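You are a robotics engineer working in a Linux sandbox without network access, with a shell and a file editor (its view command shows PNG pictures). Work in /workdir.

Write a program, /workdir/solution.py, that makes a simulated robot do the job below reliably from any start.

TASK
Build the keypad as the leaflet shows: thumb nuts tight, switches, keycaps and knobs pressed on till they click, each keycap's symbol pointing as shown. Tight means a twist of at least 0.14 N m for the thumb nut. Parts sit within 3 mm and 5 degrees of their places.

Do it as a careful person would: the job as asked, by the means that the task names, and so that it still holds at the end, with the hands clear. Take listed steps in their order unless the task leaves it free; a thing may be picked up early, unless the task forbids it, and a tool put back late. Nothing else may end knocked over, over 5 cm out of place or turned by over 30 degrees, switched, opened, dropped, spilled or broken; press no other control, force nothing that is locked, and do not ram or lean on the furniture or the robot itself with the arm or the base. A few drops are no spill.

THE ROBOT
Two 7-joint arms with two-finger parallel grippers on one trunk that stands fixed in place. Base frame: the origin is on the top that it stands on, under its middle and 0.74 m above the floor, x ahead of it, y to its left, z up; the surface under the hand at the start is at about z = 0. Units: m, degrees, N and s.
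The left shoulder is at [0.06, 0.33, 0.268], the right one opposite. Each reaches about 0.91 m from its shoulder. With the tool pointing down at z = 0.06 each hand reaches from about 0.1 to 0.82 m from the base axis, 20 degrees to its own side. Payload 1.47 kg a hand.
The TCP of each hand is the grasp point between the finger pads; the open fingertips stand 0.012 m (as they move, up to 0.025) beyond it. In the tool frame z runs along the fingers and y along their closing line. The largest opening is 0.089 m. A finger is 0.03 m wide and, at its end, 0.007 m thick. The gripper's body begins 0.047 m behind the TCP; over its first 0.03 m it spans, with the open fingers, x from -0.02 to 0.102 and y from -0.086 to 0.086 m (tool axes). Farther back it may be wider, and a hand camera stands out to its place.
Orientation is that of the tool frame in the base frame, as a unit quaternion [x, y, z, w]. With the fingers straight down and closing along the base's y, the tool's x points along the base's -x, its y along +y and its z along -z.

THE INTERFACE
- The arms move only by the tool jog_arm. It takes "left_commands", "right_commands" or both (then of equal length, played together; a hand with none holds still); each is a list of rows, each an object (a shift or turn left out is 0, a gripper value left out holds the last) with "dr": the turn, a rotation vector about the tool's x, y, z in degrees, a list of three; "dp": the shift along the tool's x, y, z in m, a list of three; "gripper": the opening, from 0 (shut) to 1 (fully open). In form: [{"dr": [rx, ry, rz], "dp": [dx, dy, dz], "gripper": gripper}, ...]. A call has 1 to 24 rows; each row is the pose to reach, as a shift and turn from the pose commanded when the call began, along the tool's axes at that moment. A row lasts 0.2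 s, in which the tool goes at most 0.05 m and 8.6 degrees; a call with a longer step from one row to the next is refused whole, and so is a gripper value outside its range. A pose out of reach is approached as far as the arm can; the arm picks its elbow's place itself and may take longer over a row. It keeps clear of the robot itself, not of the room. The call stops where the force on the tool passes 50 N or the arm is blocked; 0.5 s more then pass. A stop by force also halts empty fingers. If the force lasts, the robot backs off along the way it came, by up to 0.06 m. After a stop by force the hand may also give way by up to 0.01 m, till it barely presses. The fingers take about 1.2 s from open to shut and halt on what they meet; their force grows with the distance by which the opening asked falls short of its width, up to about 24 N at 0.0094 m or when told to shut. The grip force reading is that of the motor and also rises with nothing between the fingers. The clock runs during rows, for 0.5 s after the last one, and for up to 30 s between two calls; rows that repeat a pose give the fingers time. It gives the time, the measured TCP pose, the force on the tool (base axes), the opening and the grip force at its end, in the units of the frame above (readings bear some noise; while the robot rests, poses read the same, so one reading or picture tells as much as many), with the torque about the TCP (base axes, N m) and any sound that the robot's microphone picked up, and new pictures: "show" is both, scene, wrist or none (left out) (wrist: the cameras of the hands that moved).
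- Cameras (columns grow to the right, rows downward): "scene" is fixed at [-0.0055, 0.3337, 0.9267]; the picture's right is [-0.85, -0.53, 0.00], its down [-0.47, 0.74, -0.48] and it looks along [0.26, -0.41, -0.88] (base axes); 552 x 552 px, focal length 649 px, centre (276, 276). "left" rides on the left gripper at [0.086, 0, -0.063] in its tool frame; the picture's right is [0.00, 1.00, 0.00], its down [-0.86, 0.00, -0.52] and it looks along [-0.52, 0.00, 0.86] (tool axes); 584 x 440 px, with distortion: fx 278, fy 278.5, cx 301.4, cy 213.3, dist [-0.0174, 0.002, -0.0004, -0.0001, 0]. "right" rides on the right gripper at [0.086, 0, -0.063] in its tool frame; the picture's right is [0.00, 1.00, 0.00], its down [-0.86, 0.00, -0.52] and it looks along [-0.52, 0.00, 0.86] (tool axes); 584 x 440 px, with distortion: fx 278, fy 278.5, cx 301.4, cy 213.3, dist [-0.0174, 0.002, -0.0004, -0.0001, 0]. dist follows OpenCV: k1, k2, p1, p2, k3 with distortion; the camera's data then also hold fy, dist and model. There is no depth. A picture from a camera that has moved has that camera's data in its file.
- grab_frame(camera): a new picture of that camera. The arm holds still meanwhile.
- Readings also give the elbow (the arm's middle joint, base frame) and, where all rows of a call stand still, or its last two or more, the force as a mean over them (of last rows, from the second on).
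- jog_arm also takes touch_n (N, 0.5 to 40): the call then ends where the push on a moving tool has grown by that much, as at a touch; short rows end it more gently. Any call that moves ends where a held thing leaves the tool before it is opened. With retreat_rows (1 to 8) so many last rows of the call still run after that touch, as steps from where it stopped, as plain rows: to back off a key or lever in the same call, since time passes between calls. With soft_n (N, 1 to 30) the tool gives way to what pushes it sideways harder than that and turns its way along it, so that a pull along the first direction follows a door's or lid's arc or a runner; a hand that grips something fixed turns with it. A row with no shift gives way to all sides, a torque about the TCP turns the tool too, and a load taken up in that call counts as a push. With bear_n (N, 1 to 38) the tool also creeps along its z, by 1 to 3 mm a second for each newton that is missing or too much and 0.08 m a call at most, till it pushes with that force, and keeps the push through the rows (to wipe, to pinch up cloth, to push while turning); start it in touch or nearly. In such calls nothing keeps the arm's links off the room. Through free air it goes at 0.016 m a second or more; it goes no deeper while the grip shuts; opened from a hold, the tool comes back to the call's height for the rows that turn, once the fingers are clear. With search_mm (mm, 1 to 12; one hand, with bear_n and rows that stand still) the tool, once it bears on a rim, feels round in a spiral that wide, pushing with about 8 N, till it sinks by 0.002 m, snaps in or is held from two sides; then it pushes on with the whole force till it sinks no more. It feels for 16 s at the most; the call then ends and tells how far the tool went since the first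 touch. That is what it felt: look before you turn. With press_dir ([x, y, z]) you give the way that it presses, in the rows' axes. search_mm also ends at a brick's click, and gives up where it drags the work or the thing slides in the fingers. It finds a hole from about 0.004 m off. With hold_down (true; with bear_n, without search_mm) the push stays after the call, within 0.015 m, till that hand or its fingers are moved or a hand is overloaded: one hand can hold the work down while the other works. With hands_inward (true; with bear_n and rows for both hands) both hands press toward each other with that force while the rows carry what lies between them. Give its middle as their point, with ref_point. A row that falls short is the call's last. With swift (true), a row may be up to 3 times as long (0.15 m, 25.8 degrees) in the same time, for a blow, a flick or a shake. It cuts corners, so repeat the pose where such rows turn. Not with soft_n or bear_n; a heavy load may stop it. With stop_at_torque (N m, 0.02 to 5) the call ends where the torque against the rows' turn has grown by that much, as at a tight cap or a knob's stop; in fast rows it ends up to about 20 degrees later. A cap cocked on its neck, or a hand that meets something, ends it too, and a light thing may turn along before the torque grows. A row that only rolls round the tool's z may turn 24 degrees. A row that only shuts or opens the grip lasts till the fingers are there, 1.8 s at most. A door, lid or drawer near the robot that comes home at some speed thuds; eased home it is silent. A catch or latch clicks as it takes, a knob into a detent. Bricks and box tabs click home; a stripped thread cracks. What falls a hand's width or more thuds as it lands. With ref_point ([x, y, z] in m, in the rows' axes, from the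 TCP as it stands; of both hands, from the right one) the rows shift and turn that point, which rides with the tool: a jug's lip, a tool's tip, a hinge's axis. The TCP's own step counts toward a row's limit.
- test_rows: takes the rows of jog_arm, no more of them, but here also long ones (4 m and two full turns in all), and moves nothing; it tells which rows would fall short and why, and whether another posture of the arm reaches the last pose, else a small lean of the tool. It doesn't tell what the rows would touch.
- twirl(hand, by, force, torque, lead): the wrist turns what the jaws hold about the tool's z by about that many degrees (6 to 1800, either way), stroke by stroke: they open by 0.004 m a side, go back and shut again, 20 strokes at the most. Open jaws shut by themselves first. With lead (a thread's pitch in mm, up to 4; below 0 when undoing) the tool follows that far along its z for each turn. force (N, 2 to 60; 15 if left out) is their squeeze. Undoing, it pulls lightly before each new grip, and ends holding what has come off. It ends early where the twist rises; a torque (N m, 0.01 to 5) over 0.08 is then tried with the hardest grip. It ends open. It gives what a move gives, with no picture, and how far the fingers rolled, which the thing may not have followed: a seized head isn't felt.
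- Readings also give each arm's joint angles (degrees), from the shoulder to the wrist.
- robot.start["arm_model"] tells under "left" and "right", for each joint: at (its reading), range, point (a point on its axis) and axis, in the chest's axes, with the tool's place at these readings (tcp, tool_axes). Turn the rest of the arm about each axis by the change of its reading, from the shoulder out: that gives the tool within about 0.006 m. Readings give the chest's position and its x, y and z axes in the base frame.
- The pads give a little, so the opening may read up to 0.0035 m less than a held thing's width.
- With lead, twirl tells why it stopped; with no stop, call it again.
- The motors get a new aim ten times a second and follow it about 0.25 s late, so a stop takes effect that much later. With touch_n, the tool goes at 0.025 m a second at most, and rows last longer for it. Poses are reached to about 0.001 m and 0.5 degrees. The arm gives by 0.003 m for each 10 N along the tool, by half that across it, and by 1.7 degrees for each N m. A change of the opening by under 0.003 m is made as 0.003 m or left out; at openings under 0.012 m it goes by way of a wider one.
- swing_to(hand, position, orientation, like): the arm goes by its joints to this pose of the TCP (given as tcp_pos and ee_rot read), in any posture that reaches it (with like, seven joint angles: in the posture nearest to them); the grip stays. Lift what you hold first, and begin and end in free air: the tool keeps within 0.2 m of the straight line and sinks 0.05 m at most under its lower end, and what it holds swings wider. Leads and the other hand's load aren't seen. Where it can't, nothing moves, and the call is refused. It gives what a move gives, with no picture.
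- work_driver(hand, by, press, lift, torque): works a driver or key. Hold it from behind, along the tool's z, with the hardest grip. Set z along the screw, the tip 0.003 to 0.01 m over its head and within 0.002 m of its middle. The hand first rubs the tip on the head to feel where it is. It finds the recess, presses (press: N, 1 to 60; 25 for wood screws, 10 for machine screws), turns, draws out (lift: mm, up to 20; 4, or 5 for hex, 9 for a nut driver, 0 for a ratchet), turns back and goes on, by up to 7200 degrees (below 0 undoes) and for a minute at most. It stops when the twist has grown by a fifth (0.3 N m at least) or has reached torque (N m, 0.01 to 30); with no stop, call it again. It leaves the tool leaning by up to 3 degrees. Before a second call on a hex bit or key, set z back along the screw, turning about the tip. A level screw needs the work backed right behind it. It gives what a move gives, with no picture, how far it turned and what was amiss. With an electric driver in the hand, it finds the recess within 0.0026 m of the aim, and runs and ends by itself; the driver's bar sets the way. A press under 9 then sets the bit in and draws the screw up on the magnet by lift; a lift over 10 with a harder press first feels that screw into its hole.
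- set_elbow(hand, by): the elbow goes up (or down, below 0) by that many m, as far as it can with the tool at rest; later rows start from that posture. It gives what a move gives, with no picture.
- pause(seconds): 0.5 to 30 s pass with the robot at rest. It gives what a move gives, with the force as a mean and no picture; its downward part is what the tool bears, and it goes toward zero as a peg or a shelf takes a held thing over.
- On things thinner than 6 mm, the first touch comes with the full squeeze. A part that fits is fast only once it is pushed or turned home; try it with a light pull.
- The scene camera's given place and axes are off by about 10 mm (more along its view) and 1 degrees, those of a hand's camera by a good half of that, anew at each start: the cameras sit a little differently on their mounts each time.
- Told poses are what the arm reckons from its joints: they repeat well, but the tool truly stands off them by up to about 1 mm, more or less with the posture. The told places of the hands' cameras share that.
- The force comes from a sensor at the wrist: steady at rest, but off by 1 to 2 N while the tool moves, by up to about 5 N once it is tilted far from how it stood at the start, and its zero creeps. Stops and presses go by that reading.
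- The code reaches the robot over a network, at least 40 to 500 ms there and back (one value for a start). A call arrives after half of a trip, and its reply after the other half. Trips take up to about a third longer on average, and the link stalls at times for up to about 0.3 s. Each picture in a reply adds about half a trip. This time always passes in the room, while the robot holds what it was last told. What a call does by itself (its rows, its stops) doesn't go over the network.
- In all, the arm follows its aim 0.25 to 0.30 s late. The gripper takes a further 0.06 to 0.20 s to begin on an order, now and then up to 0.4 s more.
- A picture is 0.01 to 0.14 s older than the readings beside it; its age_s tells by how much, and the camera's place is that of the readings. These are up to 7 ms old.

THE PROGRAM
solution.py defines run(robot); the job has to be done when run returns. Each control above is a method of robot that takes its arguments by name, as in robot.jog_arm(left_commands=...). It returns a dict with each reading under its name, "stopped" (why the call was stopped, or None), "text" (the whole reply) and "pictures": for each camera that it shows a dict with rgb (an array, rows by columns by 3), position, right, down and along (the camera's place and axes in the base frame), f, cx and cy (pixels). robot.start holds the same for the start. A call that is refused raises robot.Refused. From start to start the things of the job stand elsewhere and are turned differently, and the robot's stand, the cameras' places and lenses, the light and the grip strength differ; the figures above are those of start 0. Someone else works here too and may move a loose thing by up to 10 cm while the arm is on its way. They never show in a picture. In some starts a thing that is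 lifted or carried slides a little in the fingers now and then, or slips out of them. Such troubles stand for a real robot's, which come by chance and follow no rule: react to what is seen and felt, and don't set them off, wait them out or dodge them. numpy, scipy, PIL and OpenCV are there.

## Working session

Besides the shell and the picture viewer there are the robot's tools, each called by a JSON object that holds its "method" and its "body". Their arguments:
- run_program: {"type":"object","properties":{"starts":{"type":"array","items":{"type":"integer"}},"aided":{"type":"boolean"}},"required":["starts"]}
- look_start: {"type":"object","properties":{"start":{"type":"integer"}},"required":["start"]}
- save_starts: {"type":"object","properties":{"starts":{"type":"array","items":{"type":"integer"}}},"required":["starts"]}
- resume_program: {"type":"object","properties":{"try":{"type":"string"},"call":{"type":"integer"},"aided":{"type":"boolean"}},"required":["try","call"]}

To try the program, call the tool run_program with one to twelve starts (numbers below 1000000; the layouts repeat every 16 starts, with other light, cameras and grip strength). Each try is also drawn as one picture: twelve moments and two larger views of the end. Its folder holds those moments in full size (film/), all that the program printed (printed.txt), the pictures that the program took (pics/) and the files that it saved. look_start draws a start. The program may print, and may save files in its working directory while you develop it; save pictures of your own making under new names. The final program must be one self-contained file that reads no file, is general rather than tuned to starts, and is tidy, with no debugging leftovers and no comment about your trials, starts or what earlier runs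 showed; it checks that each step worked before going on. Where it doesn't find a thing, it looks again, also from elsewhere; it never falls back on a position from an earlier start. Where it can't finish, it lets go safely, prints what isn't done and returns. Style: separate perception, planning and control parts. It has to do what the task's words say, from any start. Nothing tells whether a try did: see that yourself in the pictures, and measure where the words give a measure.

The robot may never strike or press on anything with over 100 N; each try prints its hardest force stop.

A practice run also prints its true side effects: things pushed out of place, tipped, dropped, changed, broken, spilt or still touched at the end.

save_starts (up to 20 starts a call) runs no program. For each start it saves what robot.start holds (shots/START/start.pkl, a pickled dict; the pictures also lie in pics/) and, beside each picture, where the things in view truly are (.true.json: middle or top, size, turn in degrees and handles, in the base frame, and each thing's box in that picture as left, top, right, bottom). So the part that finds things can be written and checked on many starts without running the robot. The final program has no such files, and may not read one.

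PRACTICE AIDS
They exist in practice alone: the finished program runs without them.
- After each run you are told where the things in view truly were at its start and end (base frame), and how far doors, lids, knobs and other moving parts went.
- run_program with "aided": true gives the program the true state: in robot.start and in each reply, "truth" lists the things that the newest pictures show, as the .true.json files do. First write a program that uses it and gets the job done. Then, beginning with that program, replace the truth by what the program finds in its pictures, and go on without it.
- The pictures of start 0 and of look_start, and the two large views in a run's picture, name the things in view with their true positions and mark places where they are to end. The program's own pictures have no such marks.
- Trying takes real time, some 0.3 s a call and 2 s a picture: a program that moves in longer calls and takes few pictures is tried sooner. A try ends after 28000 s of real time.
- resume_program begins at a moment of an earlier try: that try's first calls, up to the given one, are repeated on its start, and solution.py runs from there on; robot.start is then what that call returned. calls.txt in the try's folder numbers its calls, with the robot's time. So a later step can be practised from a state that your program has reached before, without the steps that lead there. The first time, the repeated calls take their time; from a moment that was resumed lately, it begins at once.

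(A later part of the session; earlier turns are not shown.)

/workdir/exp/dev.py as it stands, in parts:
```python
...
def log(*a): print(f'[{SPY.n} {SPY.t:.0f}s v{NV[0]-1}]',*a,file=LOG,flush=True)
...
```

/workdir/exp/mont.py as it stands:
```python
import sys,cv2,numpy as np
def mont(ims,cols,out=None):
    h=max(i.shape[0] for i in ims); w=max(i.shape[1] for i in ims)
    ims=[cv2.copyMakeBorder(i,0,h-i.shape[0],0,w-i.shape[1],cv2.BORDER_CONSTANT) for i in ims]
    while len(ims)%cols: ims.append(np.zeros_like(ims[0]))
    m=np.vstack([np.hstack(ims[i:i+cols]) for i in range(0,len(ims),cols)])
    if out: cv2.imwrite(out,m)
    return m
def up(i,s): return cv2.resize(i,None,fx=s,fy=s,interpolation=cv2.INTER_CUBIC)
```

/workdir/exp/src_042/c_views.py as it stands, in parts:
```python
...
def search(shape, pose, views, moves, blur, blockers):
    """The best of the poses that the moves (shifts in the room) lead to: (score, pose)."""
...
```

{"method": "run_program", "body": {"starts": [48,49,50,51,52,53,54,55], "aided": true}}

```text
start 48: the program ran to its end; ended at 2809 s after 1767 calls; force stops 0; side effects: none; picture: runs/042_start48/film.png
truly, at the start (base frame, m): keypad case middle [0.28, -0.07, 0.017], turned -84.0 degrees; brass weight middle [0.102, 0.217, 0.005], turned -28.0 degrees; circuit board middle [0.422, -0.161, 0.027], turned 80.0 degrees; switch plate middle [0.44, -0.163, 0.016], turned -89.0 degrees; thumb nut middle [0.362, -0.013, 0.007], turned 139.0 degrees; thumb nut middle [0.197, -0.23, 0.007], turned 1.0 degrees; key switch middle [0.369, 0.049, 0.008], turned -96.0 degrees; key switch middle [0.151, -0.056, 0.008], turned 3.0 degrees; key switch middle [0.375, 0.257, 0.008], turned -97.0 degrees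; key switch middle [0.196, -0.059, 0.008], turned -4.0 degrees; key switch middle [0.207, 0.239, 0.008], turned -131.0 degrees; key switch middle [0.232, 0.101, 0.008], turned 145.0 degrees; red keycap middle [0.374, -0.082, 0.006], turned 68.0 degrees; green keycap middle [0.104, -0.261, 0.006], turned 126.0 degrees; yellow keycap middle [0.286, -0.209, 0.006], turned 85.0 degrees; white keycap middle [0.369, -0.3, 0.006], turned 14.0 degrees
truly, at the end (base frame, m): keypad case middle [0.279, -0.071, 0.017], turned -84.0 degrees; circuit board middle [0.279, -0.07, 0.029], turned -84.0 degrees; switch plate middle [0.279, -0.07, 0.025], turned -84.0 degrees; thumb nut middle [0.271, 0.013, 0.033], turned 102.0 degrees; thumb nut middle [0.288, -0.155, 0.033], turned -21.0 degrees; key switch middle [0.256, -0.02, 0.029], turned -84.0 degrees; key switch middle [0.295, -0.045, 0.029], turned -84.0 degrees; key switch middle [0.259, -0.048, 0.029], turned 96.0 degrees; key switch middle [0.297, -0.073, 0.029], turned 6.0 degrees; key switch middle [0.262, -0.076, 0.029], turned -174.0 degrees; key switch middle [0.292, -0.017, 0.029], turned 96.0 degrees; red keycap middle [0.292, -0.017, 0.039], turned -84.0 degrees; green keycap middle [0.1, -0.279, 0.006], turned 108.0 degrees; yellow keycap middle [0.286, -0.209, 0.006], turned 85.0 degrees; white keycap middle [0.369, -0.3, 0.006], turned 14.0 degrees; blue keycap middle [0.282, -0.336, 0.006], turned -161.0 degrees
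Trying again, as no plate is in sight.
Trying again, as the switch slipped out of the fingers.
Trying again, as the fingers didn't close on the green keycap.
Trying again, as no grasp for the green keycap is in reach.
Trying again, as no grasp for the green keycap is in reach.
Trying again, as no grasp for the green keycap is in reach.
Trying again, as no grasp for the green keycap is in reach.
Trying again, as no grasp for the green keycap is in reach.
Trying again, as no grasp for the green keycap is in reach.
Trying again, as no grasp for the green keycap is in reach.
Trying again, as no grasp for the green keycap is in reach.
Trying again, as no grasp for the green keycap is in reach.
Not done: a green keycap, a yellow keycap, a white keycap, a blue keycap, a purple keycap, a knob, a knob

start 49: the program ran to its end; ended at 1381 s after 717 calls; force stops 0; side effects: none; picture: runs/042_start49/film.png
truly, at the start (base frame, m): keypad case middle [0.349, -0.055, 0.017], turned -90.0 degrees; brass weight middle [0.136, 0.133, 0.005], turned 129.0 degrees; circuit board middle [0.35, 0.186, 0.01], turned 32.0 degrees; switch plate middle [0.452, -0.15, 0.016], turned -91.0 degrees; thumb nut middle [0.171, -0.182, 0.007], turned -31.0 degrees; thumb nut middle [0.115, -0.184, 0.007], turned 94.0 degrees; key switch middle [0.209, -0.004, 0.008], turned 88.0 degrees; key switch middle [0.085, -0.001, 0.008], turned 20.0 degrees; key switch middle [0.089, 0.206, 0.008], turned 60.0 degrees; key switch middle [0.122, -0.139, 0.008], turned -74.0 degrees; key switch middle [0.162, 0.023, 0.008], turned 57.0 degrees; key switch middle [0.206, 0.093, 0.008], turned -30.0 degrees; red keycap middle [0.074, -0.185, 0.006], turned 25.0 degrees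; green keycap middle [0.236, 0.054, 0.006], turned 71.0 degrees; yellow keycap middle [0.354, -0.345, 0.006], turned 15.0 degrees; white keycap middle [0.205, -0.055, 0.006], turned 165.0 degrees
truly, at the end (base frame, m): keypad case middle [0.347, -0.057, 0.017], turned -91.0 degrees; circuit board middle [0.347, -0.057, 0.029], turned -91.0 degrees; switch plate middle [0.347, -0.056, 0.025], turned -91.0 degrees; thumb nut middle [0.348, 0.027, 0.033], turned -55.0 degrees; thumb nut middle [0.346, -0.141, 0.033], turned 142.0 degrees; key switch middle [0.365, -0.061, 0.029], turned 89.0 degrees; key switch middle [0.329, -0.06, 0.029], turned 89.0 degrees; red keycap middle [0.365, -0.005, 0.039], turned -91.0 degrees; green keycap middle [0.365, -0.033, 0.039], turned -91.0 degrees; yellow keycap middle [0.365, -0.061, 0.039], turned -91.0 degrees; white keycap middle [0.329, -0.004, 0.039], turned -91.0 degrees; blue keycap middle [0.329, -0.032, 0.039], turned -91.0 degrees; purple keycap middle [0.329, -0.06, 0.039], turned -91.0 degrees; dial knob middle [0.363, -0.101, 0.036], turned -60.0 degrees; dial knob middle [0.331, -0.101, 0.036], turned 9.0 degrees; teal block middle [0.362, -0.497, 0.043], turned -90.0 degrees
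The keypad is built.

start 50: the program ran to its end; ended at 2002 s after 1227 calls; force stops 0; side effects: none; picture: runs/042_start50/film.png
truly, at the start (base frame, m): keypad case middle [0.283, -0.03, 0.017], turned -88.0 degrees; brass weight middle [0.391, 0.22, 0.005], turned 35.0 degrees; circuit board middle [0.439, -0.032, 0.023], turned 107.0 degrees; switch plate middle [0.46, -0.198, 0.016], turned -86.0 degrees; thumb nut middle [0.251, -0.272, 0.007], turned 58.0 degrees; thumb nut middle [0.13, -0.222, 0.007], turned -114.0 degrees; key switch middle [0.193, 0.232, 0.008], turned 176.0 degrees; key switch middle [0.126, 0.212, 0.008], turned -13.0 degrees; key switch middle [0.264, 0.314, 0.008], turned 53.0 degrees; key switch middle [0.222, 0.039, 0.008], turned -99.0 degrees; key switch middle [0.125, -0.034, 0.008], turned -94.0 degrees; key switch middle [0.344, 0.053, 0.008], turned 179.0 degrees; red keycap middle [0.144, -0.095, 0.006], turned -6.0 degrees; green keycap middle [0.237, -0.323, 0.006], turned 56.0 degrees; yellow keycap middle [0.289, -0.201, 0.006], turned -13.0 degrees; white keycap middle [0.288, -0.338, 0.006], turned -77.0 degrees
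truly, at the end (base frame, m): keypad case middle [0.282, -0.033, 0.017], turned -89.0 degrees; circuit board middle [0.282, -0.034, 0.029], turned -89.0 degrees; switch plate middle [0.282, -0.034, 0.025], turned -89.0 degrees; thumb nut middle [0.28, 0.051, 0.033], turned -91.0 degrees; thumb nut middle [0.283, -0.117, 0.033], turned -25.0 degrees; key switch middle [0.263, 0.018, 0.029], turned 91.0 degrees; key switch middle [0.263, -0.01, 0.029], turned 91.0 degrees; key switch middle [0.3, -0.037, 0.029], turned 0.0 degrees; key switch middle [0.264, -0.038, 0.029], turned -89.0 degrees; key switch middle [0.299, -0.009, 0.029], turned -179.0 degrees; key switch middle [0.299, 0.019, 0.029], turned -179.0 degrees; red keycap middle [0.299, 0.019, 0.039], turned -89.0 degrees; green keycap middle [0.299, -0.009, 0.039], turned -89.0 degrees; yellow keycap middle [0.3, -0.037, 0.039], turned -90.0 degrees; white keycap middle [0.263, 0.018, 0.039], turned -89.0 degrees; blue keycap middle [0.263, -0.01, 0.039], turned -89.0 degrees
Trying again, as the thumb nut slipped out of the fingers.
Trying again, as something is in the way of the fingers at the switch.
Trying again, as the switch slipped out of the fingers.
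Trying again, as something is in the way of the fingers at the switch.
Trying again, as the white keycap has shifted in the fingers.
The keypad is built.

start 51: the program ran to its end; ended at 1778 s after 872 calls; force stops 0; side effects: none; picture: runs/042_start51/film.png
truly, at the start (base frame, m): keypad case middle [0.328, -0.062, 0.017], turned -83.0 degrees; brass weight middle [0.363, 0.132, 0.005], turned -98.0 degrees; circuit board middle [0.162, -0.097, 0.02], turned 121.0 degrees; switch plate middle [0.435, -0.155, 0.016], turned -90.0 degrees; thumb nut middle [0.176, 0.088, 0.007], turned -139.0 degrees; thumb nut middle [0.033, -0.12, 0.007], turned -38.0 degrees; key switch middle [0.497, 0.09, 0.008], turned 96.0 degrees; key switch middle [0.242, 0.159, 0.008], turned 134.0 degrees; key switch middle [0.353, 0.233, 0.008], turned 104.0 degrees; key switch middle [0.242, 0.059, 0.008], turned 127.0 degrees; key switch middle [0.294, 0.093, 0.008], turned -44.0 degrees; key switch middle [0.247, 0.206, 0.008], turned -115.0 degrees; red keycap middle [0.356, -0.303, 0.006], turned -161.0 degrees; green keycap middle [0.217, -0.062, 0.006], turned -112.0 degrees; yellow keycap middle [0.358, -0.347, 0.006], turned -4.0 degrees; white keycap middle [0.276, -0.269, 0.006], turned 81.0 degrees
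truly, at the end (base frame, m): keypad case middle [0.328, -0.062, 0.017], turned -83.0 degrees; circuit board middle [0.328, -0.062, 0.029], turned -83.0 degrees; switch plate middle [0.328, -0.062, 0.025], turned -83.0 degrees; thumb nut middle [0.318, 0.022, 0.033], turned 150.0 degrees; thumb nut middle [0.338, -0.145, 0.033], turned -130.0 degrees; key switch middle [0.308, -0.04, 0.029], turned 97.0 degrees; key switch middle [0.347, -0.064, 0.029], turned 97.0 degrees; key switch middle [0.343, -0.036, 0.029], turned -83.0 degrees; key switch middle [0.311, -0.068, 0.029], turned -173.0 degrees; red keycap middle [0.34, -0.008, 0.039], turned -83.0 degrees; green keycap middle [0.343, -0.036, 0.039], turned -83.0 degrees; yellow keycap middle [0.347, -0.064, 0.039], turned -83.0 degrees; white keycap middle [0.304, -0.012, 0.039], turned -83.0 degrees; blue keycap middle [0.308, -0.04, 0.039], turned -83.0 degrees; purple keycap middle [0.311, -0.068, 0.039], turned -83.0 degrees; dial knob middle [0.349, -0.103, 0.036], turned -102.0 degrees
Trying again, as the switch slipped out of the fingers.
Trying again, as the yellow keycap has shifted in the fingers.
The keypad is built.

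start 52: the program ran to its end; ended at 1202 s after 694 calls; force stops 0; side effects: none; picture: runs/042_start52/film.png
truly, at the start (base frame, m): keypad case middle [0.276, 0.072, 0.017], turned -99.0 degrees; brass weight middle [0.292, 0.356, 0.005], turned 164.0 degrees; circuit board middle [0.331, 0.259, 0.017], turned -14.0 degrees; switch plate middle [0.443, -0.039, 0.016], turned -94.0 degrees; thumb nut middle [0.234, -0.143, 0.007], turned 38.0 degrees; thumb nut middle [0.089, -0.126, 0.007], turned 27.0 degrees; key switch middle [0.135, 0.228, 0.008], turned -10.0 degrees; key switch middle [0.366, 0.046, 0.008], turned 75.0 degrees; key switch middle [0.124, 0.181, 0.008], turned -103.0 degrees; key switch middle [0.079, 0.148, 0.008], turned -80.0 degrees; key switch middle [0.12, 0.116, 0.008], turned 92.0 degrees; key switch middle [0.376, 0.146, 0.008], turned 106.0 degrees; red keycap middle [0.229, -0.059, 0.006], turned 44.0 degrees; green keycap middle [0.153, -0.135, 0.006], turned 175.0 degrees; yellow keycap middle [0.286, -0.082, 0.006], turned -21.0 degrees; white keycap middle [0.179, -0.214, 0.006], turned -68.0 degrees
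truly, at the end (base frame, m): keypad case middle [0.274, 0.072, 0.017], turned -98.0 degrees; circuit board middle [0.275, 0.072, 0.029], turned -98.0 degrees; switch plate middle [0.275, 0.072, 0.025], turned -98.0 degrees; thumb nut middle [0.287, 0.155, 0.033], turned -12.0 degrees; thumb nut middle [0.262, -0.011, 0.033], turned 50.0 degrees; key switch middle [0.256, 0.071, 0.029], turned -8.0 degrees; key switch middle [0.3, 0.121, 0.029], turned 82.0 degrees; key switch middle [0.261, 0.099, 0.029], turned 172.0 degrees; key switch middle [0.265, 0.126, 0.029], turned -98.0 degrees; key switch middle [0.292, 0.066, 0.029], turned 172.0 degrees; key switch middle [0.296, 0.093, 0.029], turned 81.0 degrees; red keycap middle [0.3, 0.121, 0.039], turned -99.0 degrees; green keycap middle [0.296, 0.093, 0.039], turned -98.0 degrees; yellow keycap middle [0.292, 0.066, 0.039], turned -98.0 degrees; white keycap middle [0.265, 0.126, 0.039], turned -98.0 degrees; blue keycap middle [0.261, 0.099, 0.039], turned -98.0 degrees
The keypad is built.

start 53: the program ran to its end; ended at 1517 s after 818 calls; force stops 0; side effects: none; picture: runs/042_start53/film.png
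truly, at the start (base frame, m): keypad case middle [0.14, 0.106, 0.017], turned 63.0 degrees; brass weight middle [0.265, 0.214, 0.005], turned -115.0 degrees; circuit board middle [0.426, 0.238, 0.02], turned 120.0 degrees; switch plate middle [0.436, -0.105, 0.016], turned -90.0 degrees; thumb nut middle [0.362, -0.095, 0.007], turned 59.0 degrees; thumb nut middle [0.243, 0.031, 0.007], turned -14.0 degrees; key switch middle [0.36, 0.0, 0.008], turned 89.0 degrees; key switch middle [0.127, -0.047, 0.008], turned 89.0 degrees; key switch middle [0.338, -0.204, 0.008], turned -65.0 degrees; key switch middle [0.28, 0.338, 0.008], turned 5.0 degrees; key switch middle [0.292, 0.041, 0.008], turned -13.0 degrees; red keycap middle [0.449, -0.254, 0.006], turned 115.0 degrees; green keycap middle [0.275, -0.16, 0.006], turned -128.0 degrees; yellow keycap middle [0.432, -0.322, 0.006], turned 28.0 degrees; white keycap middle [0.231, -0.116, 0.006], turned 84.0 degrees; blue keycap middle [0.321, -0.258, 0.006], turned -5.0 degrees
truly, at the end (base frame, m): keypad case middle [0.217, 0.113, 0.017], turned -1.0 degrees; circuit board middle [0.217, 0.113, 0.029], turned -1.0 degrees; switch plate middle [0.217, 0.113, 0.025], turned -1.0 degrees; thumb nut middle [0.301, 0.112, 0.033], turned 24.0 degrees; thumb nut middle [0.133, 0.114, 0.033], turned -72.0 degrees; key switch middle [0.221, 0.095, 0.029], turned 179.0 degrees; key switch middle [0.165, 0.132, 0.029], turned 89.0 degrees; key switch middle [0.221, 0.131, 0.029], turned 89.0 degrees; key switch middle [0.165, 0.096, 0.029], turned -1.0 degrees; key switch middle [0.193, 0.096, 0.029], turned 89.0 degrees; key switch middle [0.193, 0.132, 0.029], turned -1.0 degrees; red keycap middle [0.165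, 0.132, 0.039], turned -1.0 degrees; green keycap middle [0.193, 0.132, 0.039], turned -1.0 degrees; yellow keycap middle [0.221, 0.131, 0.039], turned -2.0 degrees; white keycap middle [0.165, 0.096, 0.039], turned -1.0 degrees; blue keycap middle [0.193, 0.096, 0.039], turned -1.0 degrees
Trying again, as the arm was stopped on a short move.
The keypad is built.

start 54: the program ran to its end; ended at 1911 s after 1181 calls; force stops 0; side effects: none; picture: runs/042_start54/film.png
truly, at the start (base frame, m): keypad case middle [0.283, 0.049, 0.017], turned -91.0 degrees; brass weight middle [0.152, 0.232, 0.005], turned -37.0 degrees; circuit board middle [0.483, 0.017, 0.019], turned 92.0 degrees; switch plate middle [0.432, -0.034, 0.016], turned -88.0 degrees; thumb nut middle [0.307, -0.135, 0.007], turned 171.0 degrees; thumb nut middle [0.36, -0.192, 0.007], turned -100.0 degrees; key switch middle [0.361, 0.3, 0.008], turned 11.0 degrees; key switch middle [0.278, 0.214, 0.008], turned -175.0 degrees; key switch middle [0.36, 0.202, 0.008], turned 40.0 degrees; key switch middle [0.23, 0.332, 0.008], turned 18.0 degrees; key switch middle [0.182, 0.17, 0.008], turned 137.0 degrees; key switch middle [0.161, 0.311, 0.008], turned -129.0 degrees; red keycap middle [0.129, -0.12, 0.006], turned -110.0 degrees; green keycap middle [0.122, 0.061, 0.006], turned 85.0 degrees; yellow keycap middle [0.216, -0.012, 0.006], turned -79.0 degrees; white keycap middle [0.148, -0.035, 0.006], turned -110.0 degrees
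truly, at the end (base frame, m): keypad case middle [0.282, 0.048, 0.017], turned -90.0 degrees; circuit board middle [0.282, 0.048, 0.029], turned -90.0 degrees; switch plate middle [0.282, 0.049, 0.025], turned -90.0 degrees; thumb nut middle [0.282, -0.036, 0.033], turned -9.0 degrees; thumb nut middle [0.282, 0.132, 0.033], turned -134.0 degrees; key switch middle [0.3, 0.045, 0.029], turned -1.0 degrees; key switch middle [0.265, 0.073, 0.029], turned 0.0 degrees; key switch middle [0.264, 0.045, 0.029], turned 180.0 degrees; red keycap middle [0.301, 0.101, 0.039], turned -90.0 degrees; green keycap middle [0.301, 0.073, 0.039], turned -90.0 degrees; yellow keycap middle [0.3, 0.045, 0.039], turned -90.0 degrees; white keycap middle [0.265, 0.101, 0.039], turned -90.0 degrees; blue keycap middle [0.265, 0.073, 0.039], turned -90.0 degrees; purple keycap middle [0.264, 0.045, 0.039], turned -90.0 degrees; dial knob middle [0.298, 0.004, 0.036], turned 118.0 degrees; dial knob middle [0.266, 0.004, 0.036], turned -104.0 degrees
Trying again, as the board slipped out of the fingers.
Trying again, as the thumb nut slipped out of the fingers.
Trying again, as the blue keycap slipped out of the fingers.
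Trying again, as the purple keycap slipped out of the fingers.
The keypad is built.

start 55: the program ran to its end; ended at 1449 s after 794 calls; force stops 0; side effects: none; picture: runs/042_start55/film.png
truly, at the start (base frame, m): keypad case middle [0.259, 0.045, 0.017], turned -87.0 degrees; brass weight middle [0.155, 0.214, 0.005], turned 173.0 degrees; circuit board middle [0.374, 0.331, 0.01], turned 13.0 degrees; switch plate middle [0.385, -0.055, 0.016], turned -90.0 degrees; thumb nut middle [0.062, -0.157, 0.007], turned 24.0 degrees; thumb nut middle [0.157, -0.106, 0.007], turned -128.0 degrees; key switch middle [0.321, 0.095, 0.008], turned -62.0 degrees; key switch middle [0.32, 0.051, 0.008], turned 167.0 degrees; key switch middle [0.262, 0.197, 0.008], turned 126.0 degrees; key switch middle [0.263, 0.249, 0.008], turned -48.0 degrees; key switch middle [0.299, 0.354, 0.008], turned -76.0 degrees; key switch middle [0.078, 0.163, 0.008], turned -166.0 degrees; red keycap middle [0.112, -0.033, 0.006], turned 31.0 degrees; green keycap middle [0.376, -0.25, 0.006], turned -161.0 degrees; yellow keycap middle [0.095, -0.102, 0.006], turned 101.0 degrees; white keycap middle [0.162, 0.047, 0.006], turned -130.0 degrees
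truly, at the end (base frame, m): keypad case middle [0.259, 0.044, 0.017], turned -88.0 degrees; circuit board middle [0.259, 0.045, 0.029], turned -88.0 degrees; switch plate middle [0.259, 0.045, 0.025], turned -88.0 degrees; thumb nut middle [0.262, -0.04, 0.033], turned -35.0 degrees; thumb nut middle [0.255, 0.128, 0.033], turned 164.0 degrees; key switch middle [0.276, 0.069, 0.029], turned -87.0 degrees; key switch middle [0.274, 0.097, 0.029], turned 93.0 degrees; key switch middle [0.277, 0.041, 0.029], turned 92.0 degrees; key switch middle [0.24, 0.068, 0.029], turned -88.0 degrees; key switch middle [0.239, 0.096, 0.029], turned -178.0 degrees; key switch middle [0.241, 0.04, 0.029], turned -178.0 degrees; red keycap middle [0.274, 0.097, 0.039], turned -88.0 degrees; green keycap middle [0.276, 0.069, 0.039], turned -87.0 degrees; yellow keycap middle [0.277, 0.041, 0.039], turned -88.0 degrees; white keycap middle [0.239, 0.096, 0.039], turned -87.0 degrees; blue keycap middle [0.24, 0.068, 0.039], turned -88.0 degrees
Trying again, as the switch isn't where it was.
The keypad is built.
```

```bash
cd /workdir && cat exp/ar.sh exp/lg.sh; grep -n "STEP 15" runs/042_start48/log.txt; awk '/STEP 15/{f=1} f' runs/042_start48/log.txt | grep -v "  short" | head -30 | cut -c1-250; echo; awk '/STEP 15/{f=1} f' runs/042_start48/log.txt | grep "  short" | head -12 | cut -c1-200; echo ---; exp/ar.sh 040_start18 nothing 0 0 2>/dev/null; awk '/STEP 15/{f=1} /STEP 16/{f=0} f' runs/039_start32/log.txt | grep -v "  short" | head -16 | cut -c1-220
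```

```text
#!/bin/bash
# ar.sh run pattern before after [width] [nth]: compact log around a line
f=/workdir/runs/$1/log.txt; n=$(grep -n -- "$2" $f | sed -n "${6:-1}p" | cut -d: -f1); a=$((n-$3)); [ $a -lt 1 ] && a=1
sed -n "$a,$((n+$4))p" $f | grep -v "short r\|short l" | sed -E "s/stopped in row ([0-9]+) \((left|right) hand\): /r\1 /; s/\{'touch_n': ([0-9.]+)\}/t\1/; s/jog_a //; s/ +/ /g; s/\[ /[/g; s/ \]/]/g; s/ \[\]$//; s/-?0\. /0 /g; s/ [0-9]+s v/ v/; s/ odd \[.*//" | cut -c1-${5:-170}
#!/bin/bash
# lg.sh run from-pattern [lines]: compact log
f=/workdir/runs/$1/log.txt; n=$(grep -n -m1 -- "${2:-STEP 0}" $f | cut -d: -f1)
tail -n +$n $f | head -${3:-60} | sed -E "s/stopped in row ([0-9]+) \((left|right) hand\): /r\1 /; s/\{'touch_n': ([0-9.]+)\}/t\1/; s/jog_a //; s/ +/ /g; s/\[ /[/g; s/ \]/]/g; s/ \[\]$//; s/ J \[.*//; s/-?0\. /0 /g" | cut -c1-${4:-200}
277:[680 1495s v150] STEP 15 click_on ('green', -24, 18) call 680
[680 1495s v150] STEP 15 click_on ('green', -24, 18) call 680
[691 1495s v150] CHOOSE green [ 105.   -260.97    0.02  127.13] right move cost 19.2 head 67 wrist 9 tilt 58 open 38 spin 0 span 0.269
[695 1508s v151]   closer green True sup 0.70 d [-0.18  0.44 -0.02 -0.    0.    1.73] z -0.0 col 0.82 true d[-0.75  0.38  0.8 ] yaw 126.0 tilt 0 sym [0.96 0.82]
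[697 1514s v151]    jog_a r {'touch_n': 5} z 37.6 F [1.5, 0.9, -0.6] w 38.9  []
[698 1514s v152]   closer green True sup 0.65 d [ 0.2  -0.14  0.   -0.    0.    0.07] z -0.0 col 0.81 true d[-0.73  0.14  0.8 ] yaw 126.0 tilt 0 sym [0.99 0.78]
[699 1518s v152]    jog_a r {'touch_n': 4} z 26.7 F [1.5, 1.1, -0.7] w 38.9  []
[701 1521s v152] SETBACK the fingers didn't close on the green keycap
[754 1602s v168]   track True sup 0.62 d [-0.29 -0.52  0.35 -0.03] z 0.3
[754 1602s v168]   inspect green none
[759 1633s v168]    swing r {} z 219.9 F [0.8, -0.2, -0.1] w 88.8  []
[769 1655s v171]   ROUND green False views [169, 170, 171] sup 0.36 col 0.59 from [ 100.6  -278.17    5.21] to [ 100.94 -278.47    5.18] tilt 0 true d[-0.94 -0.53  0.82] yaw 108.0 tilt 0
[781 1707s v174]   ROUND green False views [172, 173, 174] sup 0.25 col 0.68 from [300.2  344.12   8.5 ] to [298.31 335.59   9.73] tilt 87 true d[-198.31 -614.59   -3.73] yaw 108.0 tilt 0
[786 1722s v174]    swing r {} z 219.7 F [1.0, -0.1, 0.3] w 88.8  []
[796 1744s v177]   ROUND green True views [175, 176, 177] sup 0.49 col 0.57 from [ 104.35 -277.37    9.32] to [ 100.54 -278.1     5.22] tilt 0 true d[-0.54 -0.9   0.78] yaw 108.0 tilt 0
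[796 1744s v177] SURVEY 5 cpu 63 views 16 mem 434 case [279.16 -70.64   0.27 -84.35] missing {} odd []
[835 1780s v177]    swing r {} z 220.2 F [0.6, 0.1, 0.2] w 88.8  []
[863 1785s v177] SETBACK no grasp for the green keycap is in reach
[913 1866s v193]   track True sup 0.49 d [-0.09 -0.61 -1.91  0.  ] z -1.6
[913 1866s v193]   inspect green none
[913 1866s v193] SURVEY 6 cpu 18 views 16 mem 434 case [278.55 -70.62  -1.64 -84.34] missing {} odd []
[975 1889s v193] SETBACK no grasp for the green keycap is in reach
[1025 1989s v209]   track True sup 0.55 d [-0.32  0.99  0.51  0.03] z -1.1
[1025 1989s v209]   inspect green none
[1025 1989s v209] SURVEY 7 cpu 21 views 16 mem 434 case [279.5  -70.2   -1.13 -84.31] missing {} odd []
[1028 2014s v209]    swing r {} z 219.7 F [0.5, 0.5, -0.4] w 88.8  []
[1068 2044s v209]    swing r {} z 219.8 F [0.9, 0.3, -0.1] w 88.8  []
[1095 2049s v209] SETBACK no grasp for the green keycap is in reach
[1145 2129s v225]   track True sup 0.61 d [ 0.7  -0.34  1.33 -0.03] z 0.2
[1145 2129s v225]   inspect green none
[1145 2129s v225] SURVEY 8 cpu 21 views 16 mem 434 case [279.23 -70.93   0.2  -84.34] missing {} odd []

[681 1495s v150]   short right row 9: the arm would meet the robot's body; short by 0.02 m and 0.0 degree
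[682 1495s v150]   short right row 9: the arm would meet the robot's body; short by 0.034 m and 0.0 degre
[683 1495s v150]   short right row 9: the arm would meet the robot's body; short by 0.018 m and 0.0 degre
[684 1495s v150]   short right row 9: the arm would meet the robot's body; short by 0.029 m and 0.0 degre
[685 1495s v150]   short right row 9: the arm would meet the robot's body; short by 0.04 m and 0.0 degree
[686 1495s v150]   short right row 9: the arm would meet the robot's body; short by 0.024 m and 0.0 degre
[687 1495s v150]   short right row 9: the arm would meet the robot's body; short by 0.027 m and 0.0 degre
[688 1495s v150]   short right row 9: the arm would meet the robot's body; short by 0.017 m and 0.0 degre
[689 1495s v150]   short right row 9: the arm would meet the robot's body; short by 0.022 m and 0.0 degre
[690 1495s v150]   short right row 9: the arm would meet the robot's body; short by 0.026 m and 0.0 degre
[797 1744s v177]   short right row 9: the arm would meet the robot's body; short by 0.04 m and 0.0 degree
[798 1744s v177]   short right row 9: the arm would meet the robot's body; short by 0.038 m and 0.0 degre
---
[0 v-1] STEP 0 place_case None call 0
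[656 1119s v146] STEP 15 click_on ('green', -24, 18) call 656
[663 1133s v146]    swing r {} z 219.5 F [-0.2, 1.1, 1.4] w 20.3  []
[674 1133s v146] CHOOSE green [ 104.36 -260.77    0.02  126.55] right move cost 19.7 head 67 wrist 8 tilt 58 open 38 spin 0 span 0.269
[679 1146s v147]   closer green True sup 0.78 d [-0.78 -0.17 -0.03 -0.    0.   -0.56] z -0.0 col 0.82 true d[-0.96  0.3   0.8 ] yaw 126.0 tilt 0 sym [0.97 0.81]
[682 1148s v148]   closer green True sup 0.74 d [ 0.13 -0.08 -0.   -0.    0.    0.13] z -0.0 col 0.82 true d[-0.95  0.14  0.8 ] yaw 126.0 tilt 0 sym [0.98 0.78]
[683 1151s v148]    jog_a r {'touch_n': 4} z 26.6 F [-0.2, 1.0, 1.0] w 38.4  []
[685 1152s v149]   inhand green rest sup 0.13 d(tool) [-0.2  -0.16 -0.32] [-0.04 -0.    0.03] true d[-1.57 -3.97  0.79] yaw 156.0 tilt 1
[690 1164s v149]    jog_a r {'touch_n': 2} z 26.9 F [0.4, 1.2, 2.1] w 18.1 part [ 18.58 -76.09  -0.48   0.04   0.06 -80.61] ['stopped in row 8 (right hand): touch']
[692 1166s v149] SET DOWN green [ 204.96  -93.82    0.      0.      0.   -165.  ] 
[695 1173s v149]    swing r {} z 220.1 F [0.0, 1.4, 1.4] w 30.0  []
[696 1173s v149] CHOOSE green [ 204.96  -93.82    0.   -165.  ] right fit cost 0.3 head -165 wrist 137 tilt 0 open 32 spin 0 span 0.201
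[700 1177s v150]   closer green True sup 0.75 d [-1.82  3.63  0.01  0.    0.   28.89] z 0.0 col 0.74 true d[ 0.34 -0.14  0.79] yaw -135.0 tilt 0 sym [0.96 0.75]
[701 1177s v150] CHOOSE green [ 207.66  -96.86    0.01 -136.11] right fit cost 0.2 head -136 wrist 166 tilt 0 open 32 spin 0 span 0.200
[705 1180s v151]   closer green True sup 0.75 d [-0.13  0.35 -0.    0.   -0.    0.37] z 0.0 col 0.72 true d[0.01 0.02 0.79] yaw -135.0 tilt 0 sym [0.97 0.75]
[708 1183s v152]   closer green True sup 0.70 d [ 0.25 -0.26 -0.    0.   -0.   -0.24] z 0.0 col 0.78 true d[0.37 0.01 0.8 ] yaw -135.0 tilt 0 sym [0.98 0.76]
[709 1186s v152]    jog_a r {'touch_n': 4} z 26.7 F [0.1, 1.6, 1.4] w 30.0  []
```

```bash
cd /workdir && grep -H "CHOOSE" runs/039_*/log.txt runs/040_*/log.txt runs/042_*/log.txt | awk '{for(i=1;i<=NF;i++) if($i=="cost" && $(i+1)>5.5) print}' | sed -E 's/runs\/|\/log.txt:\[[0-9]+ [0-9]+s v[0-9]+\] CHOOSE//g; s/ +/ /g' | cut -c1-150; echo; exp/ar.sh 042_start53 "stopped on a short" 10 3 220
```

```text
039_start17 nut [ 114.52 -184.27 0.03 0. ] right move cost 5.9 head 30 wrist 320 tilt 24 open 36 spin 0 span 0.172
039_start17 switch [ 89.13 206.4 -0. 60.14] left move cost 6.2 head -30 wrist 45 tilt 36 open 30 spin 0 span 0.191
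039_start17 red [ 73.9 -185.76 0.01 23.91] right move cost 5.9 head 114 wrist 29 tilt 24 open 32 spin 0 span 0.168
039_start21 switch [155.69 325.73 0.01 -2.06] left move cost 10.5 head 178 wrist 180 tilt 34 open 30 spin 0 span 0.179
039_start22 weight [152.75 232.94 -0.53 143.19] left move cost 5.7 head 143 wrist 189 tilt 24 open 40 spin 0 span 0.176
039_start22 board [478.33 16.05 10.83 91.91] left fit cost 5.8 head 92 wrist 124 tilt 19 open 52 spin 0 span 0.500
039_start22 board [478.96 16.59 9.38 92.14] left move cost 5.6 head -88 wrist 304 tilt 19 open 46 spin 0 span 0.502
039_start22 switch [230.89 331.68 -0. 17.84] left move cost 6.3 head 108 wrist 109 tilt 34 open 30 spin 0 span 0.184
039_start22 switch [162.14 310.89 -0.01 50.19] left move cost 9.9 head -40 wrist 334 tilt 58 open 30 spin 0 span 0.282
039_start22 knob [ 153.24 -220.69 -0.01 -0. ] right move cost 5.9 head -150 wrist 160 tilt 24 open 34 spin 0 span 0.172
039_start23 weight [155.07 213.63 0.45 -7.75] left move cost 5.7 head -8 wrist 40 tilt 24 open 40 spin 0 span 0.174
039_start23 knob [186.66 342.21 0.01 0. ] left move cost 6.0 head -180 wrist 174 tilt 24 open 34 spin 0 span 0.159
039_start26 nut [ 218.83 -315.13 -0. 0. ] right move cost 5.9 head 60 wrist 55 tilt 24 open 36 spin 0 span 0.162
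039_start26 switch [102.62 199.42 0.03 72.89] left move cost 6.0 head 73 wrist 145 tilt 24 open 30 spin 0 span 0.158
039_start26 knob [ 23.5 -218.17 -0.01 0. ] right move cost 6.8 head 150 wrist 38 tilt 58 open 34 spin 0 span 0.284
039_start28 red [ 234.31 -353.18 0.01 -3.2 ] right move cost 6.7 head 87 wrist 93 tilt 36 open 32 spin 0 span 0.153
039_start28 green [ 228.77 -295.72 0.01 -17.15] left fit cost 5.8 head 163 wrist 238 tilt 0 open 32 spin 0 span 0.572
039_start29 switch [149.8 182.23 0. 63.05] right fit cost 5.9 head -117 wrist 163 tilt 0 open 22 spin 180 span 0.444
039_start29 green [ 121.94 -264.69 0.01 28.19] right move cost 14.4 head 28 wrist 344 tilt 58 open 32 spin 0 span 0.276
039_start32 weight [102.08 216.19 1.39 152.59] left move cost 6.0 head 153 wrist 218 tilt 34 open 40 spin 0 span 0.193
039_start32 nut [ 196.97 -229.85 -0.01 -0. ] right move cost 5.9 head -0 wrist 324 tilt 24 open 36 spin 0 span 0.188
039_start32 green [ 104.36 -260.77 0.02 126.55] right move cost 19.7 head 67 wrist 8 tilt 58 open 38 spin 0 span 0.269
040_start18 nut [ 130.12 -222.29 0.01 0. ] right move cost 5.9 head -120 wrist 183 tilt 24 open 36 spin 0 span 0.160
040_start18 switch [125.74 212.04 0.01 76.34] left move cost 5.9 head 76 wrist 138 tilt 34 open 30 spin 0 span 0.193
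040_start18 green [ 237.51 -323.28 0.03 57.11] right move cost 5.9 head 57 wrist 55 tilt 24 open 32 spin 0 span 0.178
040_start20 switch [123.51 181.05 0.02 76.21] right fit cost 5.9 head -14 wrist 263 tilt 0 open 28 spin 90 span 0.439
040_start20 switch [134.74 227.52 0.01 78.65] left move cost 6.3 head -11 wrist 41 tilt 36 open 30 spin 0 span 0.195
040_start24 white [ 113.26 -236.6 0.02 152.77] right move cost 7.3 head -117 wrist 182 tilt 34 open 32 spin 0 span 0.187
040_start25 switch [215.59 329.56 -0. 71.95] left move cost 5.9 head -108 wrist 251 tilt 34 open 30 spin 0 span 0.173
040_start25 switch [129.51 236.51 -0.01 32.65] left move cost 5.9 head 123 wrist 176 tilt 34 open 30 spin 0 span 0.196
040_start25 switch [145.69 474.54 0. 61.46] left move cost 5.9 head -29 wrist 274 tilt 36 open 30 spin 0 span 0.161
040_start27 green [ 162.97 -315.24 0.01 154.59] right move cost 10.4 head -25 wrist 329 tilt 48 open 32 spin 0 span 0.235
040_start27 white [ 87.63 -232.11 0.01 147.08] right move cost 10.0 head -123 wrist 163 tilt 34 open 32 spin 0 span 0.178
040_start30 green [ 158.61 -287.24 0.04 -174.28] right move cost 9.0 head -174 wrist 163 tilt 34 open 32 spin 0 span 0.184
040_start30 knob [ 88.95 181.06 -0. 0. ] left move cost 5.9 head 60 wrist 139 tilt 24 open 34 spin 0 span 0.167
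040_start31 switch [145.89 263.75 0.01 13.55] left move cost 8.7 head -76 wrist 325 tilt 58 open 30 spin 0 span 0.279
042_start48 weight [101.19 217.77 -0.3 -27.61] left move cost 6.0 head 152 wrist 217 tilt 34 open 40 spin 0 span 0.192
042_start48 nut [ 198. -229.29 -0. -0. ] right move cost 5.9 head -0 wrist 324 tilt 24 open 36 spin 0 span 0.189
042_start48 green [ 105. -260.97 0.02 127.13] right move cost 19.2 head 67 wrist 9 tilt 58 open 38 spin 0 span 0.269
042_start49 nut [ 114.02 -183.95 0.01 0. ] right move cost 5.9 head 30 wrist 320 tilt 24 open 36 spin 0 span 0.172
042_start49 switch [ 90.21 206.89 -0. 60.12] left move cost 6.2 head -30 wrist 45 tilt 36 open 30 spin 0 span 0.191
042_start49 red [ 73.47 -184.8 -0. 23.84] right move cost 6.3 head -156 wrist 120 tilt 34 open 32 spin 0 span 0.182
042_start50 nut [ 130.03 -222.34 0.02 0. ] right move cost 5.9 head -120 wrist 183 tilt 24 open 36 spin 0 span 0.160
042_start50 switch [309.49 -75.43 21.94 -88.11] right flip cost 20.5 head 2 wrist 314 tilt 10 open 30 spin 0 span 0.239
042_start50 switch [192.43 231.6 -0. -2.73] right fit cost 5.8 head 177 wrist 101 tilt 0 open 28 spin 0 span 0.501
042_start50 switch [125.75 211.56 0. 76.83] left move cost 6.3 head 77 wrist 139 tilt 34 open 30 spin 0 span 0.194
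042_start50 green [ 236.96 -323.77 0.02 56.73] right move cost 5.9 head 57 wrist 55 tilt 24 open 32 spin 0 span 0.178
042_start52 switch [124.81 180.66 0.02 76.58] right fit cost 5.9 head -13 wrist 264 tilt 0 open 28 spin 90 span 0.439
042_start52 switch [136.21 227.53 0.01 79.5 ] left move cost 6.3 head 169 wrist 222 tilt 34 open 30 spin 0 span 0.187
042_start53 switch [156.01 326.36 0.01 -1.73] left move cost 10.7 head 178 wrist 180 tilt 34 open 30 spin 0 span 0.179
042_start54 weight [152.2 233.53 -0.74 143.58] left move cost 5.7 head 144 wrist 189 tilt 24 open 40 spin 0 span 0.175
042_start54 board [478.53 17.72 9.97 92.32] left move cost 6.5 head 2 wrist 35 tilt 19 open 20 spin 0 span 0.488
042_start54 switch [229.94 331.78 0. 17.05] left move cost 6.3 head -163 wrist 197 tilt 12 open 30 spin 0 span 0.144
042_start54 switch [161.4 310.97 0.01 49.61] left move cost 10.1 head -40 wrist 334 tilt 58 open 30 spin 0 span 0.281
042_start55 weight [156.05 213.83 -0.4 172.44] left move cost 5.7 head 172 wrist 220 tilt 24 open 40 spin 0 span 0.174
042_start55 knob [188.14 341.73 -0.01 0. ] left move cost 5.9 head -180 wrist 175 tilt 24 open 34 spin 0 span 0.160

[546 v121] r {} z 61.6 F [-0.6, 1.4, 8.5] w 17.6 part [-52.57 18.02 33.68 0.35 -0.23 -0.1] ['heard: snap']
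[547 v121] r {} z 61.6 F [-0.3, 1.3, 0.0] w 17.6 part [-52.53 17.99 33.68 -0.11 -0.12 -0.1]
[547 v121] PRESSED 22 True
[550 v122] track True sup 0.82 d [0.22 0.52 0.5 0.02] z 0.2
[550 v122] inspect red [-0.31 0.07 -0.42 0 0 -1.09] sup 0.71 col 0.86 true d[0.7 -0.32 0.5] yaw -1.0 tilt 0
[550 v122] STEP 15 click_on ('green', -24, 18) call 550
[553 v122] CHOOSE green [275.47 -160.35 -0.05 -128.15] left fit cost 1.0 head 52 wrist 118 tilt 0 open 32 spin 0 span 0.460
[557 v123] closer green True sup 0.68 d [0.32 -0.08 0.04 0 0 0.5] z -0.0 col 0.79 true d[-0.21 0.56 0.81] yaw -128.0 tilt 0 sym [0.96 0.77]
[558 v123] l {} z 82.6 F [-0.2, -1.0, -0.4] w 31.6 ['left hand out of reach, approached as far as the arm can: row 1 (row 1: joint 1 at its end (1 is at the shoulder); short by 0.012 m and 0.0 degrees)']
[558 v123] NOT ARRIVED left [-47.31 0.65 -0.21 -0.1 -0.05 0.4] J [175.4, -72.6, -91.6, 111.3, -74.2, 82.4, -22.5] rows 2
[558 v123] SETBACK the arm was stopped on a short move
[562 v123] swing l {} z 219.7 F [-0.1, -1.0, 0.0] w 31.6
[614 v139] track True sup 0.68 d [-0.27 -0.51 -0.78 -0.22] z -0.6
[614 v139] inspect green none
```

```bash
cd /workdir && cat exp/x_near.py; for n in 1 2; do exp/ar.sh 042_start50 "in the way of the fingers" 6 8 200 $n; echo; done; exp/ar.sh 042_start50 "has shifted" 4 6 200;  exp/ar.sh 042_start51 "has shifted" 4 6 200
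```

```text
def _near(job):
    room=job.room; rng=np.random.default_rng(int(abs(SPY.start['left_tcp_pos'][0])*1e4)+int(time.time())%1000)
    def near(_):
        while True:
            P=[p for p in room.loose if p.kind in SMALL and min(bearing(h,p.pose)[1] for h in HANDS)<0.16]
            if not P: return
            log('NEAR',P[0].kind,[np.array(bearing(h,P[0].pose))*(1,1e3) for h in HANDS])
            job.move_aside(P[0])
    tuck=job.tuck_in; n=[0]
    def wrong(arm,site,spin):
        e=rng.uniform(-1,1,3)*(1.2,1.2,1.3)*(n[0]==0); n[0]+=1; log('TUCK',e)
        arm.load.held=arm.load.held@invert(flat_pose(e[0]*MM,e[1]*MM,0,e[2])); tuck(arm,site,spin)
    job.tuck_in=wrong
    job.steps=lambda:[('case',job.place_case,None),('near',near,None),('w',job.lay_in,WEIGHT_SITE)]
EXPERIMENT=_near
[392 v102] swing r {} z 220.1 F [-0.2, -0.2, -0.5] w 88.8
[393 v102] CHOOSE switch [309.49 -75.43 21.94 -88.11] right flip cost 20.5 head 2 wrist 314 tilt 10 open 30 spin 0 span 0.239
[397 v103] closer switch True sup 0.64 d [0.16 0.06 0.29 0 -0.5 0.11] z 21.9 col 1.00 true d[42.13 128.77 -12.36] yaw 179.0 tilt 0
[399 v103] r t5 z 61.8 F [-0.4, -0.3, -0.3] w 29.5
[400 v104] closer switch True sup 0.62 d [0.12 0.01 0.05 0 0.35 -0.08] z 21.9 col 1.00 true d[42.18 128.95 -12.36] yaw 179.0 tilt 0
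[401 v104] r t4 z 53.8 F [-0.1, -0.4, 0.7] w 29.5 ['r5 touch']
[401 v104] SETBACK something is in the way of the fingers at the switch
[453 v120] track True sup 0.63 d [-0.36 0.45 -0.54 0.13] z -0.9
[453 v120] inspect nut none
[456 v120] swing l {} z 220.1 F [0.1, 0.3, -0.1] w 88.8
[465 v123] ROUND switch False views [121, 122, 123] sup 0.20 col 0.55 from [270.7 -135.17 27.72] to [264.99 -127.42 19.54] tilt 56 true d[-139.99 93.42 -11.54] yaw -94.0 tilt 0
[474 v126] ROUND switch False views [124, 125, 126] sup 0.28 col 0.42 from [417.24 89.45 7.15] to [423.76 93.61 6.36] tilt 74 true d[-79.76 -40.61 1.64] yaw 179.0 tilt 0
[483 v129] ROUND switch False views [127, 128, 129] sup 0.21 col 0.57 from [435.86 -53.47 9.49] to [437.6 -49.01 7.51] tilt 101 true d[-93.6 102.01 0.49] yaw 179.0 tilt 0
[483 v129] SURVEY 4 cpu 154 views 16 mem 413 case [284.01 -31.7 -0.9 -88.17] missing {'switch': 1} odd
[486 v129] CHOOSE nut [186.1 -32.48 -0.03 0.] right fit cost 0.4 head -60 wrist 233 tilt 0 open 36 spin 60 span 0.247

[812 v200] STEP 13 click_on ('switch', 4, -18) call 812
[813 v200] CHOOSE switch [222.09 38.22 -0.04 80.16] right fit cost 0.0 head -100 wrist 194 tilt 0 open 28 spin 180 span 0.326
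[817 v201] closer switch True sup 0.73 d [0.29 -0.29 0.04 0 0 0.77] z 0.0 col 0.86 true d[-0.42 0.55 0.5] yaw -99.0 tilt 0
[819 v201] r t5 z 51.7 F [-0.1, 0.1, 0.3] w 28.3
[820 v202] closer switch True sup 0.62 d [0.2 0.02 0 0 0 -0.21] z 0.0 col 0.84 true d[-0.43 0.35 0.5] yaw -99.0 tilt 0
[821 v202] r t4 z 36.5 F [-0.4, 0.0, 0.4] w 28.3 ['r7 touch']
[821 v202] SETBACK something is in the way of the fingers at the switch
[873 v218] track True sup 0.58 d [-0.47 -0.07 -1.86 0.07] z -1.5
[873 v218] inspect switch none
[882 v221] ROUND switch False views [219, 220, 221] sup 0.22 col 0.47 from [469.05 -52.09 8.27] to [473.02 -44.39 8.07] tilt 75 true d[-172.02 6.39 20.93] yaw 0.0 tilt 0
[885 v221] swing l {} z 220.3 F [-0.4, -0.3, 0.1] w 88.8
[894 v224] ROUND switch True views [222, 223, 224] sup 0.65 col 0.80 from [221.81 38.29 5.59] to [221.56 39.44 7.51] tilt 0 true d[0.44 -0.44 0.49] yaw -99.0 tilt 0
[894 v224] SURVEY 6 cpu 216 views 16 mem 413 case [282.95 -34.49 -1.48 -88.97] missing {} odd
[895 v224] CHOOSE switch [221.56 39.44 0.01 80.66] left fit cost 0.1 head 81 wrist 142 tilt 0 open 28 spin 180 span 0.257
[899 v225] closer switch True sup 0.52 d [-0.65 1.07 -0.01 0 0 -0.59] z -0.0 col 0.83 true d[1.59 0.03 0.5] yaw -99.0 tilt 0

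[1019 v249] closer white True sup 0.71 d [-0.03 -0.02 0 0 0 0.14] z -0.0 col 0.83 true d[-0.05 0.42 0.81] yaw -77.0 tilt 0 sym [0.94 0.76]
[1020 v249] r t4 z 27.5 F [-0.6, 0.1, 0.3] w 31.6
[1022 v250] inhand white rest sup 0.80 d(tool) [0.18 -0.01 -0.] [0 0 0.] true d[-0.03 0.05 0.81] yaw -76.0 tilt 0
[1027 v251] inhand white air sup 0.22 d(tool) [0 0 -0.2] [-0.56 0.73 -0.01] true d[-1.01 0.84 -5.29] yaw -89.0 tilt 0
[1027 v251] SETBACK the white keycap has shifted in the fingers
[1031 v251] r t2 z 32.5 F [-0.5, 0.1, 1.0] w 16.1 part [-62.22 -77.22 5.25 -0.09 0.07 14.39] ['r10 touch']
[1033 v251] SET DOWN white [205. 26.57 0 0 0 -74.89] 
[1085 v267] track True sup 0.58 d [-0.33 -0.19 -0.87 0.11] z -1.1
[1085 v267] inspect white none
[1094 v270] ROUND white True views [268, 269, 270] sup 0.75 col 0.78 from [204.45 27.49 5.21] to [204.05 27.95 5.16] tilt 0 true d[-0.05 -0.95 0.84] yaw -75.0 tilt 0
[1094 v270] SURVEY 7 cpu 23 views 16 mem 413 case [282.79 -34.34 -1.12 -89.17] missing {} odd
[590 v132] closer yellow True sup 0.67 d [-0.09 0.2 0 0 0 0.12] z 0.0 col 0.74 true d[0.3 0.19 0.79] yaw -4.0 tilt 0 sym [0.88 0.8]
[591 v132] r t4 z 27.5 F [-0.5, -0.5, 0.1] w 31.6
[593 v133] inhand yellow rest sup 0.52 d(tool) [-0.03 -0.04 0.] [0 0 -0.] true d[0.36 -0.3 0.79] yaw -4.0 tilt 0
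[598 v134] inhand yellow air sup 0.37 d(tool) [0 0 -1.11] [-0.65 -0.2 -0.] true d[-0.34 -0.26 -5.12] yaw -83.0 tilt 0
[598 v134] SETBACK the yellow keycap has shifted in the fingers
[602 v134] r t2 z 32.0 F [-0.4, -0.1, 0.9] w 16.0 part [10.49 -78.8 4.6 0.08 0.24 8.17] ['r10 touch']
[604 v134] SET DOWN yellow [251.96 -81.77 0 0 0 -74.89] 
[656 v150] track True sup 0.69 d [-0.14 -0.14 0.11 -0.06] z -0.1
[656 v150] inspect yellow none
[665 v153] ROUND yellow False views [151, 152, 153] sup 0.39 col 0.86 from [251.86 -81.72 5.19] to [252.62 -81.66 5.27] tilt 0 true d[-0.62 -0.34 0.73] yaw -75.0 tilt 0
[668 v153] swing l {} z 220.0 F [0.2, 0.0, -0.3] w 88.8
```

```bash
cd /workdir && python3 - <<'E'
import re,glob,numpy as np
for f in sorted(glob.glob('runs/03[6-9]_*/log.txt')+glob.glob('runs/04*/log.txt')):
    for l in open(f):
        m=re.search(r'ROUND (\w+) (\w+) views (\[.*?\]) sup ([\d.]+) col ([\d.]+) from \[(.*?)\] to \[(.*?)\] tilt (\d+) ?(true d\[(.*?)\] yaw \S+ tilt (\d+))?',l)
        if m:
            d=np.linalg.norm([float(x) for x in m.group(10).split()]) if m.group(10) else -1
            s,c=float(m.group(4)),float(m.group(5))
            if (m.group(2)=='False' and (d<5 or s>0.3)) or (m.group(2)=='True' and (d>4 or s<0.5)): print(f[5:16],m.group(1),m.group(2),m.group(3),s,c,'z',m.group(7).split()[2],'tilt',m.group(8),'d %.0f'%d,m.group(11))
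E
cat exp/vw.py; cd exp; python3 vw.py 042_start50 2 1.3 - 104 202
```

```text
036_start0/ green True [53, 54, 55] 0.45 0.6 z 5.19 tilt 0 d 1 0
042_start48 green False [169, 170, 171] 0.36 0.59 z 5.18 tilt 0 d 1 0
042_start48 green True [175, 176, 177] 0.49 0.57 z 5.22 tilt 0 d 1 0
042_start50 switch False [54, 55, 56] 0.31 0.64 z 19.43 tilt 71 d 184 0
042_start50 switch False [57, 58, 59] 0.33 0.58 z 8.91 tilt 104 d 94 0
042_start50 switch True [100, 101, 102] 0.52 1.0 z 20.36 tilt 102 d 136 0
042_start51 blue True [48, 49, 50] 0.44 0.75 z 5.25 tilt 0 d -1 None
042_start51 yellow False [151, 152, 153] 0.39 0.86 z 5.27 tilt 0 d 1 0
import sys,glob,cv2,pickle; sys.path.insert(0,'/workdir/exp')
from mont import *
# vw.py run cols scale crop idx...
import os; run=f'/workdir/runs/{sys.argv[1]}'; run=run if os.path.isdir(run) else sorted(glob.glob(run+'*'))[-1]; cols=int(sys.argv[2]); S=float(sys.argv[3]); c=[int(x) for x in sys.argv[4].split(',')] if sys.argv[4]!='-' else [0,0,584,440]; ims=[]
idx=[]
for a in sys.argv[5:]:
    idx+=list(range(int(a.split('-')[0]),int(a.split('-')[1])+1)) if '-' in a else [int(a)]
for i in idx:
    try: d=pickle.load(open(f'{run}/view{i:03d}.pkl','rb'))
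    except FileNotFoundError: continue
    im=d['pic']['rgb'] if 'rgb' in d['pic'] else cv2.imdecode(d['png'],1)
    im=(255*(im[c[1]:c[3],c[0]:c[2],::-1]/255.)**0.7).astype(np.uint8); im=cv2.resize(im,None,fx=S,fy=S,interpolation=cv2.INTER_CUBIC if S>=1 else cv2.INTER_AREA); cv2.putText(im,f"{i} n{d['n']}",(4,16),0,0.55,(0,255,255),1); ims.append(im)
mont(ims,min(cols,len(ims)),'/workdir/v/a.png')
```

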